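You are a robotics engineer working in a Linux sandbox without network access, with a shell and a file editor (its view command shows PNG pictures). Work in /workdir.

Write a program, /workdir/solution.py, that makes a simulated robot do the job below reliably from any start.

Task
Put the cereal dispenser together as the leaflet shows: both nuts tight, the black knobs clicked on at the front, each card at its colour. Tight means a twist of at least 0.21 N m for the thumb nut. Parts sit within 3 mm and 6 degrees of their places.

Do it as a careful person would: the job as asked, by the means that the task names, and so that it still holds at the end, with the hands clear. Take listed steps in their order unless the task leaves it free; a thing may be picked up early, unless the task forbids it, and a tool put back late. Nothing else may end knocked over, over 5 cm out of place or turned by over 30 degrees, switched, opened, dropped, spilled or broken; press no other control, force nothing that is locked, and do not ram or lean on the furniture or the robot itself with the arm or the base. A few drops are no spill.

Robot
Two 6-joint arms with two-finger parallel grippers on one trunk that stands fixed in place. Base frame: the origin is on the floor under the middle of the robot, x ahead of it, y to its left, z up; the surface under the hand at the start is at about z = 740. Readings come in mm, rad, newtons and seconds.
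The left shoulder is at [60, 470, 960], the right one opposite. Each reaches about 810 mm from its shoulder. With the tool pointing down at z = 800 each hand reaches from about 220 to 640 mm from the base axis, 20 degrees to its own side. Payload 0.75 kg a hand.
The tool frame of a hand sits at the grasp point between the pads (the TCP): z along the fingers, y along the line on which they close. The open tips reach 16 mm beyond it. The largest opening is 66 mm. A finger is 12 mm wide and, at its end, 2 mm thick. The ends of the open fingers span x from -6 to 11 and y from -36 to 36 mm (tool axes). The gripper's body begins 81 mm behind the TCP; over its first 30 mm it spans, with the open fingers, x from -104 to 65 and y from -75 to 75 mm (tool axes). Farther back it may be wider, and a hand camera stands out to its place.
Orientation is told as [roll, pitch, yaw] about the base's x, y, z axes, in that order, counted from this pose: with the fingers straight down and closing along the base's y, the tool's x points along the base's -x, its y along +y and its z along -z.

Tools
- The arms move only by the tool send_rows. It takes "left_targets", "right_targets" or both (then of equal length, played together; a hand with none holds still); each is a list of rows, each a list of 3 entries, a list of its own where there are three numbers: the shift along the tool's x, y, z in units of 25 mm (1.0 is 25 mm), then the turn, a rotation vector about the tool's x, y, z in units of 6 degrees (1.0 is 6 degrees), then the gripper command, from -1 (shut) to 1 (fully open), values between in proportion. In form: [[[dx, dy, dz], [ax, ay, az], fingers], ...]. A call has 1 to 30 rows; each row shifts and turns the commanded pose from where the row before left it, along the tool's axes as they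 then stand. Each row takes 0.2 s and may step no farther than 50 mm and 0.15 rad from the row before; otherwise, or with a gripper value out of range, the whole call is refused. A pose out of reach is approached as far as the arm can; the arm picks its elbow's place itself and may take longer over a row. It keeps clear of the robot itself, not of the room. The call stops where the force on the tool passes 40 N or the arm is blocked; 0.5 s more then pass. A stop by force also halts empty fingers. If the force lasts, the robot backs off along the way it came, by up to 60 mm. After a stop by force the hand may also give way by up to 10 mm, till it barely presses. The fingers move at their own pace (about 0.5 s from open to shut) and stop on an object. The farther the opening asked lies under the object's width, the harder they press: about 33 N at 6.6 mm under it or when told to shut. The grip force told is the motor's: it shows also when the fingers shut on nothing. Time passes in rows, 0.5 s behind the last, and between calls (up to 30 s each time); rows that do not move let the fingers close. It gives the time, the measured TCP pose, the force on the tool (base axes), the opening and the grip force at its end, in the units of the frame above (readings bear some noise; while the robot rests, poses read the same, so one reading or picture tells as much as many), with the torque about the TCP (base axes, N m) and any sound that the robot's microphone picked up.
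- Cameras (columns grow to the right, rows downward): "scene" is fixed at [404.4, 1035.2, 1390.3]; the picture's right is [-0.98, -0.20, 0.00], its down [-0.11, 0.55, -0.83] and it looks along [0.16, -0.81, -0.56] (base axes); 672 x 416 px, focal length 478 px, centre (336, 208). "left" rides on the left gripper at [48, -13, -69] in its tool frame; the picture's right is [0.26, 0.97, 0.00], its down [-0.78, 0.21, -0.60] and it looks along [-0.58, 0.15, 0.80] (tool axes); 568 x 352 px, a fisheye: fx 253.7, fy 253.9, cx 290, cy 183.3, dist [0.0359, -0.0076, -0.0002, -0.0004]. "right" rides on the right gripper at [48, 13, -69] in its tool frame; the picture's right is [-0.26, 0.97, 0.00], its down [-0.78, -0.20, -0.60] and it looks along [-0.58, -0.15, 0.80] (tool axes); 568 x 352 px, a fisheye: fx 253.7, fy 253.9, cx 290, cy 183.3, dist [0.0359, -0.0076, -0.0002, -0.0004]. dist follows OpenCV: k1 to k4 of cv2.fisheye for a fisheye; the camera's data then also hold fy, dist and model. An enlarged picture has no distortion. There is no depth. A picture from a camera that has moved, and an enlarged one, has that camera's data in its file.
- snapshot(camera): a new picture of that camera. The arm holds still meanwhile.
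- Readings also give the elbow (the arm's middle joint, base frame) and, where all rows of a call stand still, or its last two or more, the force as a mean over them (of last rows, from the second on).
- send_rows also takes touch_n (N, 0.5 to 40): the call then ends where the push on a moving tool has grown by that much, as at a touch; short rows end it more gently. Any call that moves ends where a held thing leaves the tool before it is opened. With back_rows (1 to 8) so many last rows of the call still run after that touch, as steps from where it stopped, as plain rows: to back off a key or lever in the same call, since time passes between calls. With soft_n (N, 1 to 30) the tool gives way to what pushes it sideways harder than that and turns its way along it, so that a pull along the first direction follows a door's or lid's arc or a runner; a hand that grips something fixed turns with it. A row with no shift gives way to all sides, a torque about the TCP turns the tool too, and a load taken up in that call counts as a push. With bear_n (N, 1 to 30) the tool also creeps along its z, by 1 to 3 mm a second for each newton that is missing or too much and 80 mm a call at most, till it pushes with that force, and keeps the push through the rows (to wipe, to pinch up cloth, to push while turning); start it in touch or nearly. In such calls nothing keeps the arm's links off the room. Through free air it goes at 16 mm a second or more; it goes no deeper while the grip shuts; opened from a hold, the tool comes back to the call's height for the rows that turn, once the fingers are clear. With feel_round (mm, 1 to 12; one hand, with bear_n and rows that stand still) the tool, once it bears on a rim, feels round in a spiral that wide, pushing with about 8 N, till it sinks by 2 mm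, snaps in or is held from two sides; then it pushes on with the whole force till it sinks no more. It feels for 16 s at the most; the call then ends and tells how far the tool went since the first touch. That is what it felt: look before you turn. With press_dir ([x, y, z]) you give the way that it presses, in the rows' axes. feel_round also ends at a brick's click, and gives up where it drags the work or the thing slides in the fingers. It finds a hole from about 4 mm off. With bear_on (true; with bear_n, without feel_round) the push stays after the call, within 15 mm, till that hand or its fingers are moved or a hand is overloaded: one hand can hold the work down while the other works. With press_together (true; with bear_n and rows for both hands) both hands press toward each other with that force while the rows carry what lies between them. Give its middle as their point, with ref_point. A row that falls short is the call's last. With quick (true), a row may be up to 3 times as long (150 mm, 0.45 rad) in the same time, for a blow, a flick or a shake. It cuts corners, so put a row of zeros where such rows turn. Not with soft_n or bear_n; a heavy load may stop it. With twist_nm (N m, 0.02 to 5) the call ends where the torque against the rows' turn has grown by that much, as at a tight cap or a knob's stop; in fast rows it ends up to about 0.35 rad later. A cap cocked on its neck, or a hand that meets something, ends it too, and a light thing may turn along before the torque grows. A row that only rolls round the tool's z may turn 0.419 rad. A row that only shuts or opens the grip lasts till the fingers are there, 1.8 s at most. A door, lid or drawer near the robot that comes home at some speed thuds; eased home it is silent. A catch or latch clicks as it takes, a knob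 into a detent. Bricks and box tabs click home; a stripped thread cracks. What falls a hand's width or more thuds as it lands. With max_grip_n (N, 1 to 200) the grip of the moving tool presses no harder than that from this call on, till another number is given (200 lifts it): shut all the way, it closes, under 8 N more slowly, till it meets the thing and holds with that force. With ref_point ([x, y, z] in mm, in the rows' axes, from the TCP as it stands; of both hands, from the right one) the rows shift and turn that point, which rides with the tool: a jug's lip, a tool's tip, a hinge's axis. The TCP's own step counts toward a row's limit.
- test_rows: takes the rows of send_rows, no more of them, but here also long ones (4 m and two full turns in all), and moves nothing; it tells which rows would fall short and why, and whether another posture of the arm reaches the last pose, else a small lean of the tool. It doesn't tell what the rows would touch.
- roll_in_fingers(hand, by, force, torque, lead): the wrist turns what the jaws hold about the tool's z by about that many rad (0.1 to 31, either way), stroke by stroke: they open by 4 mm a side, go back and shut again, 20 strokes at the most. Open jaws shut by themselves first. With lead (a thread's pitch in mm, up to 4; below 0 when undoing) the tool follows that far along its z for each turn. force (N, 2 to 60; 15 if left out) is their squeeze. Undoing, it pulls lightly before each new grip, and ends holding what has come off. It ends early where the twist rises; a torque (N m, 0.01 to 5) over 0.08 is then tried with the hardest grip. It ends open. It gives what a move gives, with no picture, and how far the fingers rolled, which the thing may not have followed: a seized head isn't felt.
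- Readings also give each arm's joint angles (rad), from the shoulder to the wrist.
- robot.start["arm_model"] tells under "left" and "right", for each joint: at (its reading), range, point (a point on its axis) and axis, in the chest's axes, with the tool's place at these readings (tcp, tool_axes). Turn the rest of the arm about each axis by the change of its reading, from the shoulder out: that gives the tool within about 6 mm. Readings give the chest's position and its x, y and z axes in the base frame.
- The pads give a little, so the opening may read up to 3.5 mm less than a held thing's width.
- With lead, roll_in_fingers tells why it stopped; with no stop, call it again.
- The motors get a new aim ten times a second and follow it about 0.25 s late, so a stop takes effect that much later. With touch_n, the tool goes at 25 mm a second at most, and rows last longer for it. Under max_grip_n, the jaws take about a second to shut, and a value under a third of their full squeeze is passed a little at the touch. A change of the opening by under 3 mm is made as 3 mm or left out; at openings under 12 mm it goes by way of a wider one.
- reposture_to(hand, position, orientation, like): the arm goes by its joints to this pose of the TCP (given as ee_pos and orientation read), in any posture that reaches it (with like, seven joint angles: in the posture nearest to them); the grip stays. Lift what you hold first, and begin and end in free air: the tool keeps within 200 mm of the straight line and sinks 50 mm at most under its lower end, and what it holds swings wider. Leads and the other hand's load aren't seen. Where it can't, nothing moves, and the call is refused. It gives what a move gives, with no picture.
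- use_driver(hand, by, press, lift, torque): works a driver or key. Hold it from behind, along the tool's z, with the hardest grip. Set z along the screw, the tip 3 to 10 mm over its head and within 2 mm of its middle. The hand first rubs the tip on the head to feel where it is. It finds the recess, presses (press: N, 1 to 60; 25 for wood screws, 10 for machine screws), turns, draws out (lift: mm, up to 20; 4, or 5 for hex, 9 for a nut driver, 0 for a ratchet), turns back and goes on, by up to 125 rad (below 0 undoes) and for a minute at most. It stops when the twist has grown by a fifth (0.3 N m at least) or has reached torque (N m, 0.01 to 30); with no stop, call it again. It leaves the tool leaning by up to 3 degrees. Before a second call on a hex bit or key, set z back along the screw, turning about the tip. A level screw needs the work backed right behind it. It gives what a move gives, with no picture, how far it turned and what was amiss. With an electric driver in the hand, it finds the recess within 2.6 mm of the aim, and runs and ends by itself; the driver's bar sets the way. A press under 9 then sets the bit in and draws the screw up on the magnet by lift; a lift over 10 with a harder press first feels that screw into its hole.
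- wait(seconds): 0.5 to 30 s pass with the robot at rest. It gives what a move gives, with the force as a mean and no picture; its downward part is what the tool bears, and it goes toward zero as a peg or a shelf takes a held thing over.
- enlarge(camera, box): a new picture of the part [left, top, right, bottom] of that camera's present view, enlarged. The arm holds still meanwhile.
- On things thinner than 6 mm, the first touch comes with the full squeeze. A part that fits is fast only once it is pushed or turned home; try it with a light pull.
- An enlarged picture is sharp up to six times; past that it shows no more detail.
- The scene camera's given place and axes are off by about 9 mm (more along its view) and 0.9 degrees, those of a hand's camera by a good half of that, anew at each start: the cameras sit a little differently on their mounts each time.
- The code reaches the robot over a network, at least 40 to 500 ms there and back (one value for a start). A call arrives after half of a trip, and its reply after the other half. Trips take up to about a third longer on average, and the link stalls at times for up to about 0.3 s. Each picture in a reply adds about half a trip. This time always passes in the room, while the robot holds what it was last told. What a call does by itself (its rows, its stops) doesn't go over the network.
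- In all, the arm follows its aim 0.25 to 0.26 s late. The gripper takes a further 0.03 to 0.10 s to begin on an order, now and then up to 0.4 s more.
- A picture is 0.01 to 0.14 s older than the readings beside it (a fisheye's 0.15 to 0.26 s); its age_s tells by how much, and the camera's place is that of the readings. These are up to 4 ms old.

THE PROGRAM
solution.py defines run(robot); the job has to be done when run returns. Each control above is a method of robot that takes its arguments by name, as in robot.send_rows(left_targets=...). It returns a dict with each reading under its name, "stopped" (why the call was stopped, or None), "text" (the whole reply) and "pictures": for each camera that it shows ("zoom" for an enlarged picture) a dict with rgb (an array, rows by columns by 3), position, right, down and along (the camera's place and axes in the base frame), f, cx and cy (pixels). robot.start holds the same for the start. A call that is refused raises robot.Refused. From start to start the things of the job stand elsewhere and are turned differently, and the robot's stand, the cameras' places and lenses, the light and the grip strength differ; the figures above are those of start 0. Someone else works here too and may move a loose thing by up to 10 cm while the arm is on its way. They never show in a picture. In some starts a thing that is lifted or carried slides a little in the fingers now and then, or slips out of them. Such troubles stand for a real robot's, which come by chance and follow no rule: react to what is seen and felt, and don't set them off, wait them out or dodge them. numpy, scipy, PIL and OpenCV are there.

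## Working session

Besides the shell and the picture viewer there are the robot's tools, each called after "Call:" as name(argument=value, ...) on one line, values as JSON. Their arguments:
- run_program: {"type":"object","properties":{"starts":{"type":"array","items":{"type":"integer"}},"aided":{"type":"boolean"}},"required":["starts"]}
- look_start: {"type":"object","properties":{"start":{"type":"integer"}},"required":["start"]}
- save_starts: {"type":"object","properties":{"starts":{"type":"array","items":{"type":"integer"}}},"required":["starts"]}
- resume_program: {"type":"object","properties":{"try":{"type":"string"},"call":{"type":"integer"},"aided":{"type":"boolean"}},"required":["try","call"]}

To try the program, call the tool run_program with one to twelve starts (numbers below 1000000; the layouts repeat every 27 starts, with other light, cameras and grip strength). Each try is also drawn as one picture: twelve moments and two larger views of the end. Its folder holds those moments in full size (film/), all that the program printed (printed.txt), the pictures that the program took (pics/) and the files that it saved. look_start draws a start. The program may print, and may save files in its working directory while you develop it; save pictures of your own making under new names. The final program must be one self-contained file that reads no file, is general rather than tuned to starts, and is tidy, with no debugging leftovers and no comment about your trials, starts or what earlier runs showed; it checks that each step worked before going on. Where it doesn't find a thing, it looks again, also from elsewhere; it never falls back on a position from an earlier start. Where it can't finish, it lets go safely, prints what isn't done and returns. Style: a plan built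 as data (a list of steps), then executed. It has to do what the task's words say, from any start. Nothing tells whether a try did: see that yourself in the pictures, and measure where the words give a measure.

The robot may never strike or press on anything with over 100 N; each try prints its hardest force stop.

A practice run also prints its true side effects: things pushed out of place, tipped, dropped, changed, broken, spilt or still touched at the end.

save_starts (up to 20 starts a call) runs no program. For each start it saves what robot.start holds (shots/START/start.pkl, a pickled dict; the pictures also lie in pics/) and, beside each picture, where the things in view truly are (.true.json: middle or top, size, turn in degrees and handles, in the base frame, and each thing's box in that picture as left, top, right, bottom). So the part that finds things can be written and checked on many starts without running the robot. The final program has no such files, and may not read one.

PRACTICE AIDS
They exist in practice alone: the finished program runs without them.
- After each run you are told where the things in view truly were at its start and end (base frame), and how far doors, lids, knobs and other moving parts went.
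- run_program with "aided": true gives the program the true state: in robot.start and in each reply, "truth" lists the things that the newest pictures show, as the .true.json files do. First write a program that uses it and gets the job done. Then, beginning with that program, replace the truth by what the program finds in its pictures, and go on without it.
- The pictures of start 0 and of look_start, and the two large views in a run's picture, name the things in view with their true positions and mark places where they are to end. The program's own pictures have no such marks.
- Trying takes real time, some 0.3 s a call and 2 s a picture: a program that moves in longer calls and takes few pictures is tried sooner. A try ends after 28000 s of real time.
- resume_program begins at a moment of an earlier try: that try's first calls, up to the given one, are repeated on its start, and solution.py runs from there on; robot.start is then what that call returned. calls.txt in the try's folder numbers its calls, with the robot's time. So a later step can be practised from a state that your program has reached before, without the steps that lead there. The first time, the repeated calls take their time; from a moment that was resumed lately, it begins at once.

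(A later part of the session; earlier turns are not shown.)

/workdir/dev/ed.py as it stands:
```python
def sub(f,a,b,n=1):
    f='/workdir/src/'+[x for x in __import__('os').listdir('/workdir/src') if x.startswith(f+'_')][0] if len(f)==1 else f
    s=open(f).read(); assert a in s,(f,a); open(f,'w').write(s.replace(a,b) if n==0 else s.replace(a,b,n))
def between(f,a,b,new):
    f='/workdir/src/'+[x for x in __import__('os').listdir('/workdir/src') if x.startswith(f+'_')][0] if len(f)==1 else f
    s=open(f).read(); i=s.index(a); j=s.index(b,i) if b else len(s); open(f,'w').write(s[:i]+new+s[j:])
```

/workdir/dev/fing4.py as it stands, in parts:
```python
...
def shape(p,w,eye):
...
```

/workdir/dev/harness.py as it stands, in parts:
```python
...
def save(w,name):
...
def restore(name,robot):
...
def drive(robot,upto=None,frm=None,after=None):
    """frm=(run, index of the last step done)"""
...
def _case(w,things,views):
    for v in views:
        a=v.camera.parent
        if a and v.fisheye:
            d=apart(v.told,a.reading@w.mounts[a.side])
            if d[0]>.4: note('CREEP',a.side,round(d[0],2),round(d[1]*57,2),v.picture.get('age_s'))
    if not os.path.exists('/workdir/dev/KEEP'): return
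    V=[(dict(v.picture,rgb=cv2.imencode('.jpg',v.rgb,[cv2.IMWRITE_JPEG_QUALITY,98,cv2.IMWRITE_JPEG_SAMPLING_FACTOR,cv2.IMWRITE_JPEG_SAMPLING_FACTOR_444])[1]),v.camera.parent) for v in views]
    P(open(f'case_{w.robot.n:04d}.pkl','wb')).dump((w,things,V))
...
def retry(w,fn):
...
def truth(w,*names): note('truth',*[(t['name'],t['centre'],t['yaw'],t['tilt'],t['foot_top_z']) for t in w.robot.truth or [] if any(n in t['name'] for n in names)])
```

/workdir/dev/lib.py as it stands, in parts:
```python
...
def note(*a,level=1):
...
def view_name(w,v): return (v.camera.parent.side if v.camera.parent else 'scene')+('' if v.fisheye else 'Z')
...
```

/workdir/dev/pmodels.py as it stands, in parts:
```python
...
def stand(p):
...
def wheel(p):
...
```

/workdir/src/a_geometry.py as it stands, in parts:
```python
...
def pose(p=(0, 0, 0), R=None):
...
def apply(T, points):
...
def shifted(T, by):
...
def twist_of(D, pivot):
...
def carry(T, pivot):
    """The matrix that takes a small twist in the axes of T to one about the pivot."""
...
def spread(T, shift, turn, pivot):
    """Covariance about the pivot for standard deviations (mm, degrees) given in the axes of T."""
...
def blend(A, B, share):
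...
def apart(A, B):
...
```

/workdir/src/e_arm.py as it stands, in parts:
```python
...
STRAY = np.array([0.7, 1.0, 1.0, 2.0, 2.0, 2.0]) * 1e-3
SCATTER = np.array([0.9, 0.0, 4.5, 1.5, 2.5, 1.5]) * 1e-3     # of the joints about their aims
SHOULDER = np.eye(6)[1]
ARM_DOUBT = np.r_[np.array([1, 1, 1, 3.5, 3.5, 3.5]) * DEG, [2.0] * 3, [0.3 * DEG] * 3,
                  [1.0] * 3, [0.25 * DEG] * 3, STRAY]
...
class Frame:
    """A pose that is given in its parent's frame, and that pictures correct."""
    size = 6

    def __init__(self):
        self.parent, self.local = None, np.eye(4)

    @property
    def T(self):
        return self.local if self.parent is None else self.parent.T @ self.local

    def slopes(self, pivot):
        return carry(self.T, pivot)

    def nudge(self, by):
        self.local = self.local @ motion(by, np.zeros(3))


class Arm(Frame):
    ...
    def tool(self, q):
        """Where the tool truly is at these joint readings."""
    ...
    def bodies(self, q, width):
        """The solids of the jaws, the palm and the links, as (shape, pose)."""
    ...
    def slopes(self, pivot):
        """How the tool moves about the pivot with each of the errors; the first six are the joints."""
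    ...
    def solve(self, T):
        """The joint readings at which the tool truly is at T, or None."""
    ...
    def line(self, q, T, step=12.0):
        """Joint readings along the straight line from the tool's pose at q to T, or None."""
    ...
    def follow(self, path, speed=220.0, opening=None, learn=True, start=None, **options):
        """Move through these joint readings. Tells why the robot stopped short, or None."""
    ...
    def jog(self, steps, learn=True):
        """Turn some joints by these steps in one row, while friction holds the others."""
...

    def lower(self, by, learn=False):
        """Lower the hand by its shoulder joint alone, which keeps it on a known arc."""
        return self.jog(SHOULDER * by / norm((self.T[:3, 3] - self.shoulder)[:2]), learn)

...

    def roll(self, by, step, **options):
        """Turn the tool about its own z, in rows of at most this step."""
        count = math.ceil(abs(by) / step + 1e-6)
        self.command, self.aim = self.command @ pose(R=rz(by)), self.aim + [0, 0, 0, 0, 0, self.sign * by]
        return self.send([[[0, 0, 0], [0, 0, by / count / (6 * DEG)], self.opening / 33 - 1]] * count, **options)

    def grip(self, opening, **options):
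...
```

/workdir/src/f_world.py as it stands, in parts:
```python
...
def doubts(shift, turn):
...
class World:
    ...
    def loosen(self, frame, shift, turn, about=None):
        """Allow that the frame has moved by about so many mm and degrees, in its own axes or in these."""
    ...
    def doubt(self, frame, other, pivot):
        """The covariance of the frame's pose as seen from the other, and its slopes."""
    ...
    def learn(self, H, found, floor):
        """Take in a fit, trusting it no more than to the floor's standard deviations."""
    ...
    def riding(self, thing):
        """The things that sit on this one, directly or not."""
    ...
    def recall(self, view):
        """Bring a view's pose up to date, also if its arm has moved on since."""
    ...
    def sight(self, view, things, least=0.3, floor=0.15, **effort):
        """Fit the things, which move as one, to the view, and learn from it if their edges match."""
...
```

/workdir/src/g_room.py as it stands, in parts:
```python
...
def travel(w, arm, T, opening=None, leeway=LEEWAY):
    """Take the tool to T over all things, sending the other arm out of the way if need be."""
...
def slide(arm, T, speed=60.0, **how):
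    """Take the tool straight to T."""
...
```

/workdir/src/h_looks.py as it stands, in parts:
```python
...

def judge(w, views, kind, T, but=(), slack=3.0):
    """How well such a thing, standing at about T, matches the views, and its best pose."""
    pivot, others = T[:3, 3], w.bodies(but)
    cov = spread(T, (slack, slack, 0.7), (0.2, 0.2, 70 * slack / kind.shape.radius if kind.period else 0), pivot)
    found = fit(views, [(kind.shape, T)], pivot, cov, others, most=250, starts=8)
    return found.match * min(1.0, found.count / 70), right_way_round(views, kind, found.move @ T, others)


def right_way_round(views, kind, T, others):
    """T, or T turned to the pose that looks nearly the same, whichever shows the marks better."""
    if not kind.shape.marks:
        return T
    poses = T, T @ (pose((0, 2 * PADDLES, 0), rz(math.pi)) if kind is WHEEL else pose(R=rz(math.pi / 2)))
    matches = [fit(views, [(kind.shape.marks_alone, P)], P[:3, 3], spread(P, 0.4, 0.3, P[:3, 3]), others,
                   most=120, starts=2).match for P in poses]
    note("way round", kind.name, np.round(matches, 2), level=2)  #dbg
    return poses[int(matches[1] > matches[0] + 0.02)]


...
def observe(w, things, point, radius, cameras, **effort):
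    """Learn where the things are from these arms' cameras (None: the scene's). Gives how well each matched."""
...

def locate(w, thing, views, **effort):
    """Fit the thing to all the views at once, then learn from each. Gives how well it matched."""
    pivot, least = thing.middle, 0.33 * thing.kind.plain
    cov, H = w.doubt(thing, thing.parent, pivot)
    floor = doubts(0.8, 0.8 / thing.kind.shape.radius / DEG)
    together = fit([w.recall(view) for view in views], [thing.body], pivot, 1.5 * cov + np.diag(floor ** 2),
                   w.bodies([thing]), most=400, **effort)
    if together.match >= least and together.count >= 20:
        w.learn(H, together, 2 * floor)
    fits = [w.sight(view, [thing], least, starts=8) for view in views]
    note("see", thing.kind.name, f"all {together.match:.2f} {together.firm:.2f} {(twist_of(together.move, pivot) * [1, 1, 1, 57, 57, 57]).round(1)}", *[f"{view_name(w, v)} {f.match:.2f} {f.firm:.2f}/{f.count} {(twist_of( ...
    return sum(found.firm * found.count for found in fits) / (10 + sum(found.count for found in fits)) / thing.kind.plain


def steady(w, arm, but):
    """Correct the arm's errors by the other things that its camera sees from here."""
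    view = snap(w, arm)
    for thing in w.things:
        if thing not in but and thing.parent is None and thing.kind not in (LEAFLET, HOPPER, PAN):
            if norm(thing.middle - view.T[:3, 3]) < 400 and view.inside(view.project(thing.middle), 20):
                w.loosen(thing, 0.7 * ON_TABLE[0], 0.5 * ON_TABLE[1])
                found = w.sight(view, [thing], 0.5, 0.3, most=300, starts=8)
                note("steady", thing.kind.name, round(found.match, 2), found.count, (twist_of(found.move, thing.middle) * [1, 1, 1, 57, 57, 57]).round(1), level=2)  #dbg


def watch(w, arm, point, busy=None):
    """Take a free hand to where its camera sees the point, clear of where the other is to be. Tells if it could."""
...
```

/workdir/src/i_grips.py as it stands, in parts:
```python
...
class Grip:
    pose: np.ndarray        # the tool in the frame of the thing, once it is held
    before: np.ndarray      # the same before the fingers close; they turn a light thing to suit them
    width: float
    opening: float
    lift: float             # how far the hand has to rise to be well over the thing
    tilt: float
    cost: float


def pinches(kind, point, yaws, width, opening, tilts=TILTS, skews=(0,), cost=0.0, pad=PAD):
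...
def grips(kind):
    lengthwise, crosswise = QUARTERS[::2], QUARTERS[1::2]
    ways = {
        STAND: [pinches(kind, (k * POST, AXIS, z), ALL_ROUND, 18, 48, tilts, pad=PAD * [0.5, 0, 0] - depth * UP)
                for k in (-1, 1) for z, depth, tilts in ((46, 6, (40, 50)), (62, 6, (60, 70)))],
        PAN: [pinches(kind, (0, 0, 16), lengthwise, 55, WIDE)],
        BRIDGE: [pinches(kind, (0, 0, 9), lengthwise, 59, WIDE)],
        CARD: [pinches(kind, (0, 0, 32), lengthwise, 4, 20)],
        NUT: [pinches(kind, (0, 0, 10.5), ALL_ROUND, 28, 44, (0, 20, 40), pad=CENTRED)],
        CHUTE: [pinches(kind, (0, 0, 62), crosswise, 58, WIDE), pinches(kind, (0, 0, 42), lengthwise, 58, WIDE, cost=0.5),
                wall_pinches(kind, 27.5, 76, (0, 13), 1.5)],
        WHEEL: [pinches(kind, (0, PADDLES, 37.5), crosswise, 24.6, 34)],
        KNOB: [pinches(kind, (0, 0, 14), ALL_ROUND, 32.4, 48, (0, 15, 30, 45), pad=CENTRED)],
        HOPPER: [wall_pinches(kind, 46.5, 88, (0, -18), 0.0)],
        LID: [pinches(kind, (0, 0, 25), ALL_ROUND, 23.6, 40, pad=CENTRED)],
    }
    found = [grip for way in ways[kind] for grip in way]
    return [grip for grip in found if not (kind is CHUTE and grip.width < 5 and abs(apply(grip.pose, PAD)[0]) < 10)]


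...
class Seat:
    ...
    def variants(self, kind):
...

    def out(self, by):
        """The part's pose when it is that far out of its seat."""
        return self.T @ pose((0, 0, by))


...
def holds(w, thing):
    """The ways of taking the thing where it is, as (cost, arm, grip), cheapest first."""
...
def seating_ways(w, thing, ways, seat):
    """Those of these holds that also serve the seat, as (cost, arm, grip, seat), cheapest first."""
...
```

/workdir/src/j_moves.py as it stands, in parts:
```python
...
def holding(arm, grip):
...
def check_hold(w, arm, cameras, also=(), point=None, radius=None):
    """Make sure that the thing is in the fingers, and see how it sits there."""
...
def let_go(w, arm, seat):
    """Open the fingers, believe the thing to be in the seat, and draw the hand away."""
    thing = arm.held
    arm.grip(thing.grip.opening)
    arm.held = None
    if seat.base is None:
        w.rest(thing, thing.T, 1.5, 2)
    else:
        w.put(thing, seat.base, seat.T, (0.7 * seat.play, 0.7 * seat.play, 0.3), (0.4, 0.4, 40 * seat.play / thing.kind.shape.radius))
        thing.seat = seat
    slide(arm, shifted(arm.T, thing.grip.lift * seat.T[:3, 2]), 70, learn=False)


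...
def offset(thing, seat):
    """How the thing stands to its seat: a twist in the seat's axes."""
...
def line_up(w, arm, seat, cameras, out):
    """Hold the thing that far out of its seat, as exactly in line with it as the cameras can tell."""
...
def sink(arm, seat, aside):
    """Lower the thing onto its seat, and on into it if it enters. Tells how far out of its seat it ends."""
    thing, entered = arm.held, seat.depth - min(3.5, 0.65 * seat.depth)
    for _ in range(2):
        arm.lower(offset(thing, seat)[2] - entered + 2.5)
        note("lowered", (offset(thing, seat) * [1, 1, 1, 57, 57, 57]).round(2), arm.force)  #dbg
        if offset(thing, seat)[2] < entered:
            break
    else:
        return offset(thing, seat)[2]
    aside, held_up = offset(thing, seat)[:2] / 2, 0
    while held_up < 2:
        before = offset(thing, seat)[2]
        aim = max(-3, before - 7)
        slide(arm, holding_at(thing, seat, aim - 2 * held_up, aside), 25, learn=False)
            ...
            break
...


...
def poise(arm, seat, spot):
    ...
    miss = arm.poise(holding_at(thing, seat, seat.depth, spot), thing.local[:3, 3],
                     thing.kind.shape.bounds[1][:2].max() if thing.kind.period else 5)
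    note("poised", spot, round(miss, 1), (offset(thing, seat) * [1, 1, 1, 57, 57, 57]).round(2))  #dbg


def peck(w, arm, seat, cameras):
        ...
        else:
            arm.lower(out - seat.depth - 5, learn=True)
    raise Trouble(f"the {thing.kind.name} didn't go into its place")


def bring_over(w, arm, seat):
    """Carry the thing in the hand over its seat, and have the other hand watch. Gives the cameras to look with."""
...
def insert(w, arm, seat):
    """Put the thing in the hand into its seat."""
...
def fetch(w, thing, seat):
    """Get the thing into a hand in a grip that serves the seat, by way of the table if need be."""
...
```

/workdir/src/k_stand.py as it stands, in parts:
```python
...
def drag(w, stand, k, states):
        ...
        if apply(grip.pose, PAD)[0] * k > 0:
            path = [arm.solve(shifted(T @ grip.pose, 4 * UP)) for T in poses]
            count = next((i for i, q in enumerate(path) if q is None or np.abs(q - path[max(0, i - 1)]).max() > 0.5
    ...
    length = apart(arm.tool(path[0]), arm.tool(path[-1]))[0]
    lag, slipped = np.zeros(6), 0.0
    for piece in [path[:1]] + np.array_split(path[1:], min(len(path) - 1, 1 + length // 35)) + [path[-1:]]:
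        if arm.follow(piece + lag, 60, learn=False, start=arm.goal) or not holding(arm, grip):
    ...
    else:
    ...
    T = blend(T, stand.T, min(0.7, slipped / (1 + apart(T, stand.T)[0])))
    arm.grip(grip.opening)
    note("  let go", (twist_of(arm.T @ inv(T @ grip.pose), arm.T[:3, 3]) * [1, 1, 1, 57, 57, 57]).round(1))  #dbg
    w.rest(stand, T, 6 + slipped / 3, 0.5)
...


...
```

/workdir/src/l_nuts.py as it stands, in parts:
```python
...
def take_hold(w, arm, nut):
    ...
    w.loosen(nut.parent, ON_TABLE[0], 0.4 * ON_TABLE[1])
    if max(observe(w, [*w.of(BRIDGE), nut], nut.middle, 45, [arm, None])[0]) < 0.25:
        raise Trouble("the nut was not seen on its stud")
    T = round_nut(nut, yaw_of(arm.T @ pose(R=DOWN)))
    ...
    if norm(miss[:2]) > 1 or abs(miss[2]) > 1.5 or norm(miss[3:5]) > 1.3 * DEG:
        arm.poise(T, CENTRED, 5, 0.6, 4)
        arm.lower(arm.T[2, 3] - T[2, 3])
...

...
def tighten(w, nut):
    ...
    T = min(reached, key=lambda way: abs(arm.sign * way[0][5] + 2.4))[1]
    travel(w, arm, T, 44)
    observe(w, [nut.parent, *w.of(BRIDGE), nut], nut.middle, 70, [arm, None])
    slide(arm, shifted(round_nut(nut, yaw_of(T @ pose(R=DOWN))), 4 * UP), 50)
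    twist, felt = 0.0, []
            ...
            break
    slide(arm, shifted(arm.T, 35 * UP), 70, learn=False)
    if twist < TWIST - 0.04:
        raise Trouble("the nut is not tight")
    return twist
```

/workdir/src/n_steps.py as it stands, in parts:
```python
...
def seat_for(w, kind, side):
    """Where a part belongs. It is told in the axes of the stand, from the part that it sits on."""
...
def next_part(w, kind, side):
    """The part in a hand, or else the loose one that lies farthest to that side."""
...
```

```bash
cd /workdir/dev && cat > /tmp/p3.py <<'EOF'
import sys; sys.path.insert(0,'/workdir/dev')
from ed import *
# A: release
sub('i','''    tilt: float
    cost: float

''','''    tilt: float
    cost: float

''')
sub('j','''    arm.grip(thing.grip.opening)
    arm.held = None''','''    arm.grip(arm.width + 4 if thing.kind is WHEEL and seat.base else thing.grip.opening)    # wider would wedge in the chute
    arm.held = None''')
# B: locate
between('h','def locate(','def steady(','''def locate(w, thing, views, **effort):
    """Fit the thing to all the views at once, then learn from each. Gives how well it matched."""
    pivot, radius, least = thing.middle, thing.kind.shape.radius, 0.33 * thing.kind.plain
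    group = [thing] + w.riding(thing) * (thing.parent is None)
    floor, pushed = doubts(0.8, 0.8 / radius / DEG), (9 * ON_TABLE[0], 450 / radius * ON_TABLE[1])

    def fit_all(more, **effort):
        cov = 1.5 * w.doubt(thing, thing.parent, pivot)[0] + np.diag(floor ** 2) + more
        return fit([w.recall(view) for view in views], [t.body for t in group], pivot, cov, w.bodies(group), most=400, **effort)

    together = fit_all(0, **effort)
    if thing.parent is None and together.firm < 0.47 * thing.kind.plain:
        farther = fit_all(spread(thing.T, *pushed, pivot), starts=64)
        note("farther", thing.kind.name, round(together.firm, 2), round(farther.firm, 2), (twist_of(farther.move, pivot) * [1, 1, 1, 57, 57, 57]).round(1), level=2)  #dbg
        if farther.firm > max(least, together.firm + 0.1):
            w.loosen(thing, *pushed)
            together = farther
    if together.match >= least and together.count >= 20:
        w.learn(w.doubt(thing, thing.parent, pivot)[1], together, 2 * floor)
    fits = [w.sight(view, [thing], least, starts=8) for view in views]
    note("see", thing.kind.name, f"all {together.match:.2f} {together.firm:.2f} {(twist_of(together.move, pivot) * [1, 1, 1, 57, 57, 57]).round(1)}", *[f"{view_name(w, v)} {f.match:.2f} {f.firm:.2f}/{f.count} {(twist_of(f.move, pivot) * [1, 1, 1, 57, 57, 57]).round(1)}" for v, f in zip(views, fits)], level=2)  #dbg
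    alone = sum(found.firm * found.count for found in fits) / (10 + sum(found.count for found in fits))
    return max(alone, together.firm * (len(group) > 1)) / thing.kind.plain


''')
# C: riders in the search
between('h','def judge(','def right_way_round','''def judge(w, views, kind, T, but=(), slack=3.0):
    """How well such a thing, standing at about T, matches the views, and its best pose.

    The things left out of the room are the one looked for, if it is known, and those that ride on it."""
    pivot, others, options = T[:3, 3], w.bodies(but), []
    riders = [(thing.kind.shape, inv(but[0].T) @ thing.T) for thing in but[1:]]
    cov = spread(T, (slack, slack, 0.7), (0.2, 0.2, 70 * slack / kind.shape.radius if kind.period else 0), pivot)
    for P in kind.variants(T) if riders else [T]:
        found = fit(views, [(kind.shape, P)] + [(shape, P @ local) for shape, local in riders], pivot, cov, others, most=250, starts=8)
        options.append((found.match * min(1.0, found.count / 70), found.move @ P))
    match, T = max(options, key=lambda option: option[0])
    return match, right_way_round(views, kind, T, others)


''')
# D: drag
sub('i','ALL_ROUND, 18, 48, tilts','ALL_ROUND, 15.5, 48, tilts')
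sub('k','''path = [arm.solve(shifted(T @ grip.pose, 4 * UP)) for T in poses]''','''path = [arm.solve(shifted(T @ grip.pose, 2 * UP)) for T in poses]''')
between('k','''    lag, slipped = np.zeros(6), 0.0
''','''    arm.grip(grip.opening)
''','''    lag = np.zeros(3)
    for piece in np.array_split(path[1:], min(len(path) - 1, 1 + length // 30)) + [path[-1:]]:
        ahead = [arm.solve(shifted(arm.tool(q), lag)) for q in piece]
        if any(q is None for q in ahead) or arm.follow(ahead, 50, learn=False, start=arm.goal) or not holding(arm, grip):
            break
        lag = np.clip(lag + 0.8 * (arm.tool(piece[-1]) - arm.T)[:3, 3] * [1, 1, 0], -25, 25)
        note("  dragging", (twist_of(arm.T @ inv(arm.tool(piece[-1])), arm.T[:3, 3]) * [1, 1, 1, 57, 57, 57]).round(1), lag.round(), arm.force, arm.width)  #dbg
    slipped = 0.0 if holding(arm, grip) else 35.0
    arm.follow([arm.q], 30, learn=False, start=arm.goal)
    T = arm.T @ inv(grip.pose)
    T = blend(T, stand.T, min(0.7, slipped / (1 + apart(T, stand.T)[0])))
''')
# nuts
sub('l','''    if max(observe(w, [*w.of(BRIDGE), nut], nut.middle, 45, [arm, None])[0]) < 0.25:
''','''    if max(observe(w, [nut.parent, *w.of(BRIDGE), nut], nut.middle, 45, [arm, None])[0][1:]) < 0.35:
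''')
sub('l','''    slide(arm, shifted(arm.T, 35 * UP), 70, learn=False)
''','''    slide(arm, shifted(arm.T, 35 * UP), 70, learn=False)
    w.loosen(nut.parent, 2 * ON_TABLE[0], ON_TABLE[1])
''')
sub('l','''    travel(w, arm, T, 44)
''','''    travel(w, arm, T, 44)
    w.loosen(nut.parent, ON_TABLE[0], 0.4 * ON_TABLE[1])
''')
# one-joint strokes in any direction
between('e','    def lower(self','    def roll(self','''    def stroke_joint(self, down):
        """The joint that alone takes the hand that way on a known arc, and how many mm that way a rad of it gives."""
        joint = 1 if down[2] < -0.7 else 0
        return joint, self.slopes(self.T[:3, 3])[:3, joint] @ down

    def lower(self, by, down=-UP, learn=False):
        """Move the hand by so many mm, down or that way, with one joint."""
        joint, rate = self.stroke_joint(down)
        return self.jog(np.eye(6)[joint] * by / rate, learn)

    def poise(self, T, point, radius, down=-UP, tolerance=0.45, tries=6):
        """Trim the joints till lowering by a few mm would take the point (tool axes) to where it is at T."""
        weights = np.array([1, 1, 1, 30, 30, radius])
        joint, rate = self.stroke_joint(down)
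        choices = np.array([c for c in itertools.product((0, 1), repeat=6) if c[joint]])
        for left in range(tries, -1, -1):
            pivot = apply(self.T, point)
            J = weights[:, None] * (carry(inv(T @ pose(point)) @ pose(pivot), np.zeros(3)) @ self.slopes(pivot)[:, :6]) if 0 else None
''')
between('e','''            J = weights[:, None] * (carry(inv''','    def roll(self','''            axes = np.kron(np.eye(2), rot(np.cross(down, -UP) * math.pi / 2 * (joint == 0)))
            J, miss = weights[:, None] * axes @ self.slopes(pivot)[:, :6], weights * (axes @ twist_of(T @ inv(self.T), pivot))
            options = [np.linalg.lstsq(J * c, miss, rcond=1e-9)[0] * c for c in choices]
            misses = norm(options @ J.T - miss, axis=1)
            scatter = norm(np.delete(choices * SCATTER * norm(J[:2], axis=0), joint, 1), axis=1)
            best = np.argmin(np.hypot(misses, 0.4 * scatter))
            steps = options[0 if misses[0] < tolerance or not left else best]
            height = steps[joint] * rate
            steps[joint] = 0 if 2 < height < 8 else (height - 4.5) / rate
            note("poise", round(misses[0], 2), round(height, 1), (1000 * steps).round(), level=2)  #dbg
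            if not left or not steps.any() or self.jog(steps):
                return misses[0]

''')
sub('e','SCATTER = np.array([0.9, 0.0, 4.5,','SCATTER = np.array([0.9, 3.0, 4.5,')
sub('e','SHOULDER = np.eye(6)[1]\n','')
sub('l','arm.poise(T, CENTRED, 5, 0.6, 4)','arm.poise(T, CENTRED, 5, tolerance=0.6, tries=4)')
sub('i','''    def out(self, by):''','''    @property
    def inward(self):
        return -self.T[:3, 2]

    def out(self, by):''')
sub('j','arm.lower(offset(thing, seat)[2] - entered + 2.5)','arm.lower(offset(thing, seat)[2] - entered + 2.5, seat.inward)')
sub('j','''if thing.kind.period else 5)''','''if thing.kind.period else 5, seat.inward)''')
sub('j','arm.lower(out - seat.depth - 5, learn=True)','arm.lower(out - seat.depth - 5, seat.inward, learn=True)')
EOF
python3 /tmp/p3.py && sed -n '/def stroke_joint/,/def roll/p' ../src/e_arm.py && cat > /tmp/t.py <<'EOF'
import sys; sys.path.insert(0,'/workdir/dev')
from harness import *
class R: pass
r=R(); w=restore(glob.glob('/workdir/runs/026_start36/state_13_*')[0],r)
print(w.left.reply.keys())
seat=seat_for(w,KNOB,LEFT); print(seat.T)
knob=next_part(w,KNOB,LEFT); print(knob.T[:3,3])
for arm in w.arms:
    ways=[(g.cost,arm,g) for g in grips(KNOB)]
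    S=seating_ways(w,knob,ways,seat)
    for tilt in (0,15,30,45):
        s=[x for x in S if x[2].tilt==tilt]
        if s:
            c,a,g,v=s[0]; T=v.T@g.pose; print(arm.side,tilt,len(s),round(c-g.cost,2),'z',T[:3,2],'x',T[:3,0],'q',arm.solve(T))
t0=time.time(); S=seating_ways(w,knob,holds(w,knob)[:120],seat); print(len(S),time.time()-t0,[(round(c,1),a.side,g.tilt) for c,a,g,v in S[:10]])
EOF
python3 /tmp/t.py
```

```text
    def stroke_joint(self, down):
        """The joint that alone takes the hand that way on a known arc, and how many mm that way a rad of it gives."""
        joint = 1 if down[2] < -0.7 else 0
        return joint, self.slopes(self.T[:3, 3])[:3, joint] @ down

    def lower(self, by, down=-UP, learn=False):
        """Move the hand by so many mm, down or that way, with one joint."""
        joint, rate = self.stroke_joint(down)
        return self.jog(np.eye(6)[joint] * by / rate, learn)

    def poise(self, T, point, radius, down=-UP, tolerance=0.45, tries=6):
        """Trim the joints till lowering by a few mm would take the point (tool axes) to where it is at T."""
        weights = np.array([1, 1, 1, 30, 30, radius])
        joint, rate = self.stroke_joint(down)
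        choices = np.array([c for c in itertools.product((0, 1), repeat=6) if c[joint]])
        for left in range(tries, -1, -1):
            pivot = apply(self.T, point)
            axes = np.kron(np.eye(2), rot(np.cross(down, -UP) * math.pi / 2 * (joint == 0)))
            J, miss = weights[:, None] * axes @ self.slopes(pivot)[:, :6], weights * (axes @ twist_of(T @ inv(self.T), pivot))
            options = [np.linalg.lstsq(J * c, miss, rcond=1e-9)[0] * c for c in choices]
            misses = norm(options @ J.T - miss, axis=1)
            scatter = norm(np.delete(choices * SCATTER * norm(J[:2], axis=0), joint, 1), axis=1)
            best = np.argmin(np.hypot(misses, 0.4 * scatter))
            steps = options[0 if misses[0] < tolerance or not left else best]
            height = steps[joint] * rate
            steps[joint] = 0 if 2 < height < 8 else (height - 4.5) / rate
            note("poise", round(misses[0], 2), round(height, 1), (1000 * steps).round(), level=2)  #dbg
            if not left or not steps.any() or self.jog(steps):
                return misses[0]

    def roll(self, by, step, **options):
dict_keys(['stopped', 'text', 'time', 'left_ee_pos', 'left_orientation', 'left_ft_force', 'left_mean force', 'left_torque', 'left_gripper_width', 'left_grasp_force', 'left_joint angles', 'left_elbow', 'right_ee_pos', 'right_orientation', 'right_ft_force', 'right_mean force', 'right_torque', 'right_gripper_width', 'right_grasp_force', 'right_joint angles', 'right_elbow', "left joints allow a turn about the tool's z of", 'chest position', 'chest axes', 'truth', 'pictures'])
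[[ -0.     0.    -1.   410.63]
 [ -1.    -0.     0.    56.72]
 [ -0.     1.     0.   888.02]
 [  0.     0.     0.     1.  ]]
[470.62 207.46 739.98]
left 0 264 0.04 z [ 1. -0. -0.] x [0.   0.5  0.87] q [ 1.27  0.79  1.72 -1.81  1.42 -0.12]
left 15 180 0.05 z [ 0.97 -0.13 -0.22] x [0.26 0.48 0.84] q [ 1.23  0.62  1.85 -1.8   1.13 -0.16]
left 30 204 0.06 z [ 0.87 -0.36 -0.35] x [0.5  0.61 0.61] q [ 1.14  0.47  2.01 -2.04  0.83  0.21]
left 45 132 0.23 z [ 0.71 -0.5  -0.5 ] x [0.71 0.5  0.5 ] q [ 1.02  0.37  2.05 -2.24  0.48  0.28]
right 0 276 0.01 z [ 1. -0. -0.] x [-0.   -0.87  0.5 ] q [ 1.34  1.06  1.09 -1.72  1.38 -0.02]
right 15 132 0.03 z [ 0.97  0.22 -0.13] x [ 0.26 -0.84  0.48] q [ 1.31  0.87  1.4  -1.81  1.12  0.11]
right 30 132 0.07 z [ 0.87  0.35 -0.35] x [ 0.5  -0.61  0.61] q [ 1.25  0.71  1.52 -1.72  0.8  -0.23]
right 45 108 0.19 z [ 0.71  0.61 -0.35] x [ 0.71 -0.61  0.35] q [ 1.14  0.62  1.72 -2.29  0.54  0.46]
139 0.10116147994995117 [(0.5, 'left', 15), (0.6, 'left', 15), (0.7, 'left', 15), (0.7, 'left', 15), (0.8, 'left', 15), (0.9, 'left', 15), (1.0, 'left', 15), (1.0, 'left', 15), (1.1, 'left', 15), (1.1, 'left', 15)]
```

```bash
cd /workdir && ls runs/026_start36/state_1[123]* && cat > solution.py <<'EOF'
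import sys
sys.path.insert(0,'/workdir/dev')
from harness import *
def after(w):
    side=LEFT; stand=w.of(STAND)[0]
    knob=next_part(w,KNOB,side); arm,seat=retry(w,lambda:fetch(w,knob,seat_for(w,KNOB,side)))
    cameras=bring_over(w,arm,seat); wheel=seat.base; chute=wheel.parent
    line_up(w,arm,seat,cameras,seat.depth+5)
    w.exp=(arm,seat,cameras); save(w,f'state_50_{w.robot.n}.pkl')
    S0=seat.T.copy()
    def off(): return (twist_of(inv(S0)@knob.T,np.zeros(3))*F).round(1)
    def look():
        w.loosen(stand,ON_TABLE[0],.3*ON_TABLE[1]); w.loosen(wheel,(.3,1.5,.3),(1,3,1))
        check_hold(w,arm,cameras,[stand,chute,wheel],wheel.T[:3,3]+(-30,0,20),50)
        note('look',off(),'rel',(offset(knob,seat)*F).round(1),'wheel',(offset(wheel,wheel.seat)*F).round(1)); truth(w,'stand','chute','paddle','knob')
    poise(arm,seat,np.zeros(2))
    for k in range(4):
        arm.lower(2.5,seat.inward); note('lower',off(),arm.force)
    look()
    for out in range(6,-22,-3):
        st=arm.follow(arm.line(arm.q,S0@pose((0,0,out))@inv(knob.local)),25,learn=False,start=arm.goal); note('push',out,off(),arm.force,st,arm.reply['text'].split('\n')[0][:100])
        if st: break
        if out%6==0: look()
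    look()
    arm.follow([arm.q],25,learn=False); arm.grip(48); arm.held=None
    slide(arm,shifted(arm.T,-30*seat.inward),50); w.put(knob,wheel,knob.T@pose((0,0,-30)),2,2)
    observe(w,[stand,chute,wheel,knob],wheel.T[:3,3]+(-30,0,20),50,cameras); truth(w,'stand','chute','paddle','knob')
def run(robot):
    drive(robot,15,(26,12),after)
EOF
```

```text
runs/026_start36/state_11_728.pkl
runs/026_start36/state_12_765.pkl
runs/026_start36/state_13_797.pkl
```

Call:
resume_program(try="026_start36", call=765, aided=true)

```text
start 36: the program ran to its end; ended at 1330 s after 141 calls; force stops 0; side effects: none; picture: runs/027_start36/film.png
truly, at the start (base frame, mm): cereal stand middle [622.0, -99.0, 806.0], turned -178.0 degrees; crumb pan middle [305.0, -14.0, 749.0], turned -90.0 degrees; bridge board middle [405.0, 11.0, 746.0], turned -91.0 degrees; cereal chute middle [390.0, 280.0, 782.0], turned 176.0 degrees; paddle wheel middle [339.0, 207.0, 760.0], turned -93.0 degrees; cereal hopper middle [570.0, 158.0, 789.0], turned 148.0 degrees; hopper lid middle [527.0, 431.0, 756.0], turned 159.0 degrees; cereal chute middle [477.0, -527.0, 782.0], turned -20.0 degrees; paddle wheel middle [364.0, -238.0, 760.0], turned -79.0 degrees; cereal hopper middle [557.0, -245.0, 789.0], turned 177.0 degrees; hopper lid middle [635.0, -431.0, 756.0], turned 159.0 degrees; name card middle [323.0, -357.0, 766.0], turned -83.0 degrees; name card middle [371.0, -351.0, 766.0], turned -83.0 degrees; thumb nut middle [316.0, 130.0, 747.0], turned -99.0 degrees; wheel knob middle [467.0, 206.0, 751.0], turned 4.0 degrees; thumb nut middle [367.0, -167.0, 747.0], turned -27.0 degrees
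truly, at the end (base frame, mm): cereal stand middle [428.0, -1.0, 806.0], turned -93.0 degrees; crumb pan middle [447.0, -3.0, 756.0], turned 88.0 degrees; bridge board middle [448.0, -2.0, 851.0], turned 88.0 degrees; cereal chute middle [451.0, 56.0, 875.0], turned -92.0 degrees; paddle wheel middle [443.0, 57.0, 888.0], turned -91.0 degrees; cereal hopper middle [271.0, 327.0, 789.0], turned -180.0 degrees; hopper lid middle [527.0, 431.0, 756.0], turned 159.0 degrees; cereal chute middle [446.0, -59.0, 875.0], turned -92.0 degrees; paddle wheel middle [436.0, -60.0, 888.0], turned -92.0 degrees; cereal hopper middle [557.0, -245.0, 789.0], turned 177.0 degrees; hopper lid middle [635.0, -431.0, 756.0], turned 159.0 degrees; name card middle [376.0, 60.0, 769.0], turned -93.0 degrees; name card middle [371.0, -55.0, 769.0], turned -93.0 degrees; thumb nut middle [453.0, 123.0, 864.0], turned -84.0 degrees; wheel knob middle [406.0, 57.0, 888.0], turned -91.0 degrees; thumb nut middle [442.0, -126.0, 864.0], turned -95.0 degrees
```

```bash
cd /workdir && W=330 dev/sl 027_start36 765 999 | grep -vE "sink|in hand|check fit|lowered" | sed -E "s/'//g; s/\.0//g"; ls runs/027_start36/*.jpg | tail -12; ls runs/027_start36/state*
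```

```text
[765 0s] STEP 13 left wheel in its chute
[765 0s] ways wheel 10 (1.1, left, 20, ([439., 57.])) None
[775 1171s] gripped wheel left tilt 20 miss 1.1 width 23.7 of 24.6 30.7
[791 1197s] poised [0. 0.] 0.5 [08 0.69 53.15 0.31 -0.43 -0. ]
[806 1213s] placed wheel [0.76 0.87 -0.3 0.2 -4.73 -0.41] [0.39]
[806 1213s] STEP 14 right wheel in its chute
[806 1213s] ways wheel 10 (1.2, right, 10, ([438., -59.])) None
[813 1224s] gripped wheel right tilt 10 miss 0.7 width 23.7 of 24.6 31.9
[825 1245s] poised [0. 0.] 0.4 [-0.45 0.44 53.93 0.4 04 -0.28]
[838 1259s] placed wheel [-0.51 -1.56 2.43 -0.27 3.87 -0.61] [0.37]
[838 1259s] ways knob 20 (0.4, left, 15, ([411., 58.])) None
[847 1270s] gripped knob left tilt 15 miss 1.4 width 31.4 of 32.4 31.1
[865 1299s] poised [0. 0.] 1.2 [12 -0.84 14.69 -02 03 -0.37]
[866 1300s] lower [-0.6 -0.9 13. -0. 0.3 -0.4] [-1.5 1.4 -1.7]
[867 1301s] lower [-2.3 -0.6 10.9 -0. 0.6 -0.3] [-1.4 0.4 -2.1]
[868 1302s] lower [-2.9 -0.8 10.6 -0.1 0.7 -0.3] [-2.7 4.5 -0.5]
[869 1303s] lower [-2.7 -0.8 10.6 -0.1 0.7 -0.3] [-2.3 -0.2 -2.4]
[872 1303s] look [-2.8 -0.9 10.6 -0.2 0.8 -0.5] rel [-1.5 -0.8 12.1 0.3 1.9 -7.4] wheel [2.8 1. 0.2 -0.5 -10.3 -0.9]
[872 1303s] truth (cereal stand, [422, -2, 806], -90, 0, [740, 873]) (cereal chute, [443, 56, 875], -90, 0, [833, 917]) (paddle wheel, [435, 56, 888], -91, 90, [864, 912]) (cereal chute, [443, -60, 875], -90, 0, [833, 917]) (paddle wheel, [432, -61, 888], -90, 90,
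[873 1306s] push 6 [0.2 0.3 5.9 -0.1 0.1 0.1] [-4.7 9. 4.5] None time: 1305.7
[876 1306s] look [0.5 -0.2 5.6 0.4 -0.1 0.1] rel [0.7 -0.2 7.3 0.4 -0.3 -6.4] wheel [3. 1.4 0.3 -0. -9.9 0.4]
[876 1306s] truth (cereal stand, [422, -2, 806], -90, 0, [740, 873]) (cereal chute, [443, 56, 875], -90, 0, [833, 917]) (paddle wheel, [436, 56, 888], -90, 90, [864, 912]) (cereal chute, [443, -60, 875], -90, 0, [833, 917]) (paddle wheel, [432, -61, 888], -90, 90,
[877 1308s] push 3 [0.2 -0.2 3.9 -0.1 -0.1 -0. ] [-2. 2.4 -7.8] None time: 1308.3
[878 1310s] push 0 [2.2 1.4 0.9 0.2 -0.2 -0.1] [-4.8 9.4 4.3] None time: 1309.6
[881 1310s] look [2.3 1.3 0.7 0.2 -0.3 -0.2] rel [1. 0.6 2.1 0.8 -1.9 -7.5] wheel [3.6 1. 0.7 -0.8 -10.7 1.3]
[881 1310s] truth (cereal stand, [422, -2, 806], -90, 0, [740, 873]) (cereal chute, [443, 56, 875], -89, 0, [833, 917]) (paddle wheel, [435, 55, 888], -88, 89, [864, 913]) (cereal chute, [443, -60, 875], -90, 0, [833, 917]) (paddle wheel, [432, -61, 888], -90, 90,
[882 1312s] push -3 [1.4 0.9 -1.8 0. -0.1 -0.1] [-4.9 11. 4.4] None time: 1311.9
[883 1313s] push -6 [2.6 1.5 -3.2 0.1 -0.3 -0.1] [-8.7 10.9 5.2] None time: 1313.3
[886 1313s] look [2.4 1.3 -3.1 0.2 -0.3 -0.3] rel [1. 0.4 -0.4 0.7 -1.2 -7.5] wheel [3.9 1.7 0.9 -0.5 -10.7 0.7]
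[886 1313s] truth (cereal stand, [422, -2, 806], -90, 0, [740, 873]) (cereal chute, [444, 55, 876], -90, 1, [833, 919]) (paddle wheel, [436, 55, 889], -89, 89, [864, 914]) (cereal chute, [443, -60, 875], -90, 0, [833, 917]) (paddle wheel, [432, -61, 888], -90, 90,
[887 1316s] push -9 [3.5 0.6 -3.3 -0. -0.5 -0.3] [-15.2 14.3 6.6] None time: 1315.7
[888 1317s] push -12 [4.2 1.4 -4.6 0.1 -0.5 -0.1] [-16.7 16.6 8. ] None time: 1317.1
[891 1317s] look [3.7 1.2 -4.6 0.1 -0.3 0. ] rel [0.6 -0.4 -1. 0.9 -0.8 -4.4] wheel [4.6 3.1 1.5 -0.8 -8. 0.1]
[891 1317s] truth (cereal stand, [423, -2, 807], -90, 0, [740, 874]) (cereal chute, [445, 54, 877], -90, 3, [833, 920]) (paddle wheel, [437, 53, 890], -90, 89, [866, 913]) (cereal chute, [444, -60, 875], -90, 0, [833, 917]) (paddle wheel, [433, -61, 888], -90, 90,
[892 1320s] push -15 [4.3 2.1 -7.4 0.2 -0.5 0.1] [-18.1 15.5 8.4] None time: 1319.7
[893 1321s] push -18 [4.5 3.8 -10.4 0.3 -0.4 0.3] [-17.8 15.5 8.6] None time: 1321.1
[896 1321s] look [4.6 4. -10.4 0.4 -0.3 0.2] rel [1. 1.4 -3.7 1.3 -0.7 -3.6] wheel [5.1 4.5 2.6 -0.8 -7.3 0.1]
[896 1321s] truth (cereal stand, [425, -2, 809], -90, 3, [740, 878]) (cereal chute, [450, 54, 878], -90, 4, [833, 923]) (paddle wheel, [443, 52, 891], -90, 88, [867, 916]) (cereal chute, [449, -60, 876], -90, 3, [833, 920]) (paddle wheel, [439, -61, 890], -91, 87,
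[897 1324s] push -21 [3.4 3.6 -15.4 0.1 -0.4 0.3] [-15.4 11.5 7.4] None time: 1323.8
[900 1324s] look [3.7 3.3 -15.1 -1.4 -1.3 0.4] rel [0.1 0.2 -7. -0.6 -0.3 -2.5] wheel [5.1 4.8 3.1 -0.7 -6.4 -1.1]
[900 1324s] truth (cereal stand, [429, -1, 808], -93, 1, [740, 876]) (cereal chute, [454, 53, 878], -92, 6, [833, 924]) (paddle wheel, [447, 52, 891], -91, 89, [868, 915]) (cereal chute, [449, -60, 876], -92, 1, [833, 918]) (paddle wheel, [439, -60, 889], -93, 89,
[906 1330s] truth (cereal stand, [428, -1, 806], -93, 0, [740, 873]) (cereal chute, [451, 56, 875], -92, 0, [833, 917]) (paddle wheel, [443, 57, 888], -91, 90, [864, 912]) (cereal chute, [446, -59, 875], -92, 0, [833, 917]) (paddle wheel, [436, -60, 888], -92, 90,
[906 1330s] END bri[452,0,105,-92] sta[432,1,0,-93] chu[456,57,93,88] rac[347,-354,0,-83] lid[533,431,0,69] lid[638,-430,0,69] chu[450,-59,93,88] whe[450,53,131,-93] whe[440,-58,129,-93] pan[452,-1,7,-92] lea[720,233,0,-82] hop[562,-245,0,87] hop[276,327,0,90] kno[421,58,148,-87] kno[452,-212,0,0] nut[458,124,118,27] nut[447,-12
runs/027_start36/v0842_knob.jpg
runs/027_start36/v0849_knob.jpg
runs/027_start36/v0855_stand.jpg
runs/027_start36/v0859_stand.jpg
runs/027_start36/v0872_stand.jpg
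runs/027_start36/v0876_stand.jpg
runs/027_start36/v0881_stand.jpg
runs/027_start36/v0886_stand.jpg
runs/027_start36/v0891_stand.jpg
runs/027_start36/v0896_stand.jpg
runs/027_start36/v0900_stand.jpg
runs/027_start36/v0906_stand.jpg
runs/027_start36/state_13_806.pkl
runs/027_start36/state_14_838.pkl
runs/027_start36/state_50_859.pkl
```

```bash
cd /workdir && python3 -c "
from PIL import Image
ims=[Image.open(f'runs/027_start36/{n}.jpg') for n in ('v0859_stand','v0886_stand','v0906_stand')]
W=max(i.width for i in ims); o=Image.new('RGB',(W,sum(i.height for i in ims))); y=0
for i in ims: o.paste(i,(0,y)); y+=i.height
print(o.size); o.save('/tmp/a.png')"
```

```text
(2016, 1704)
```

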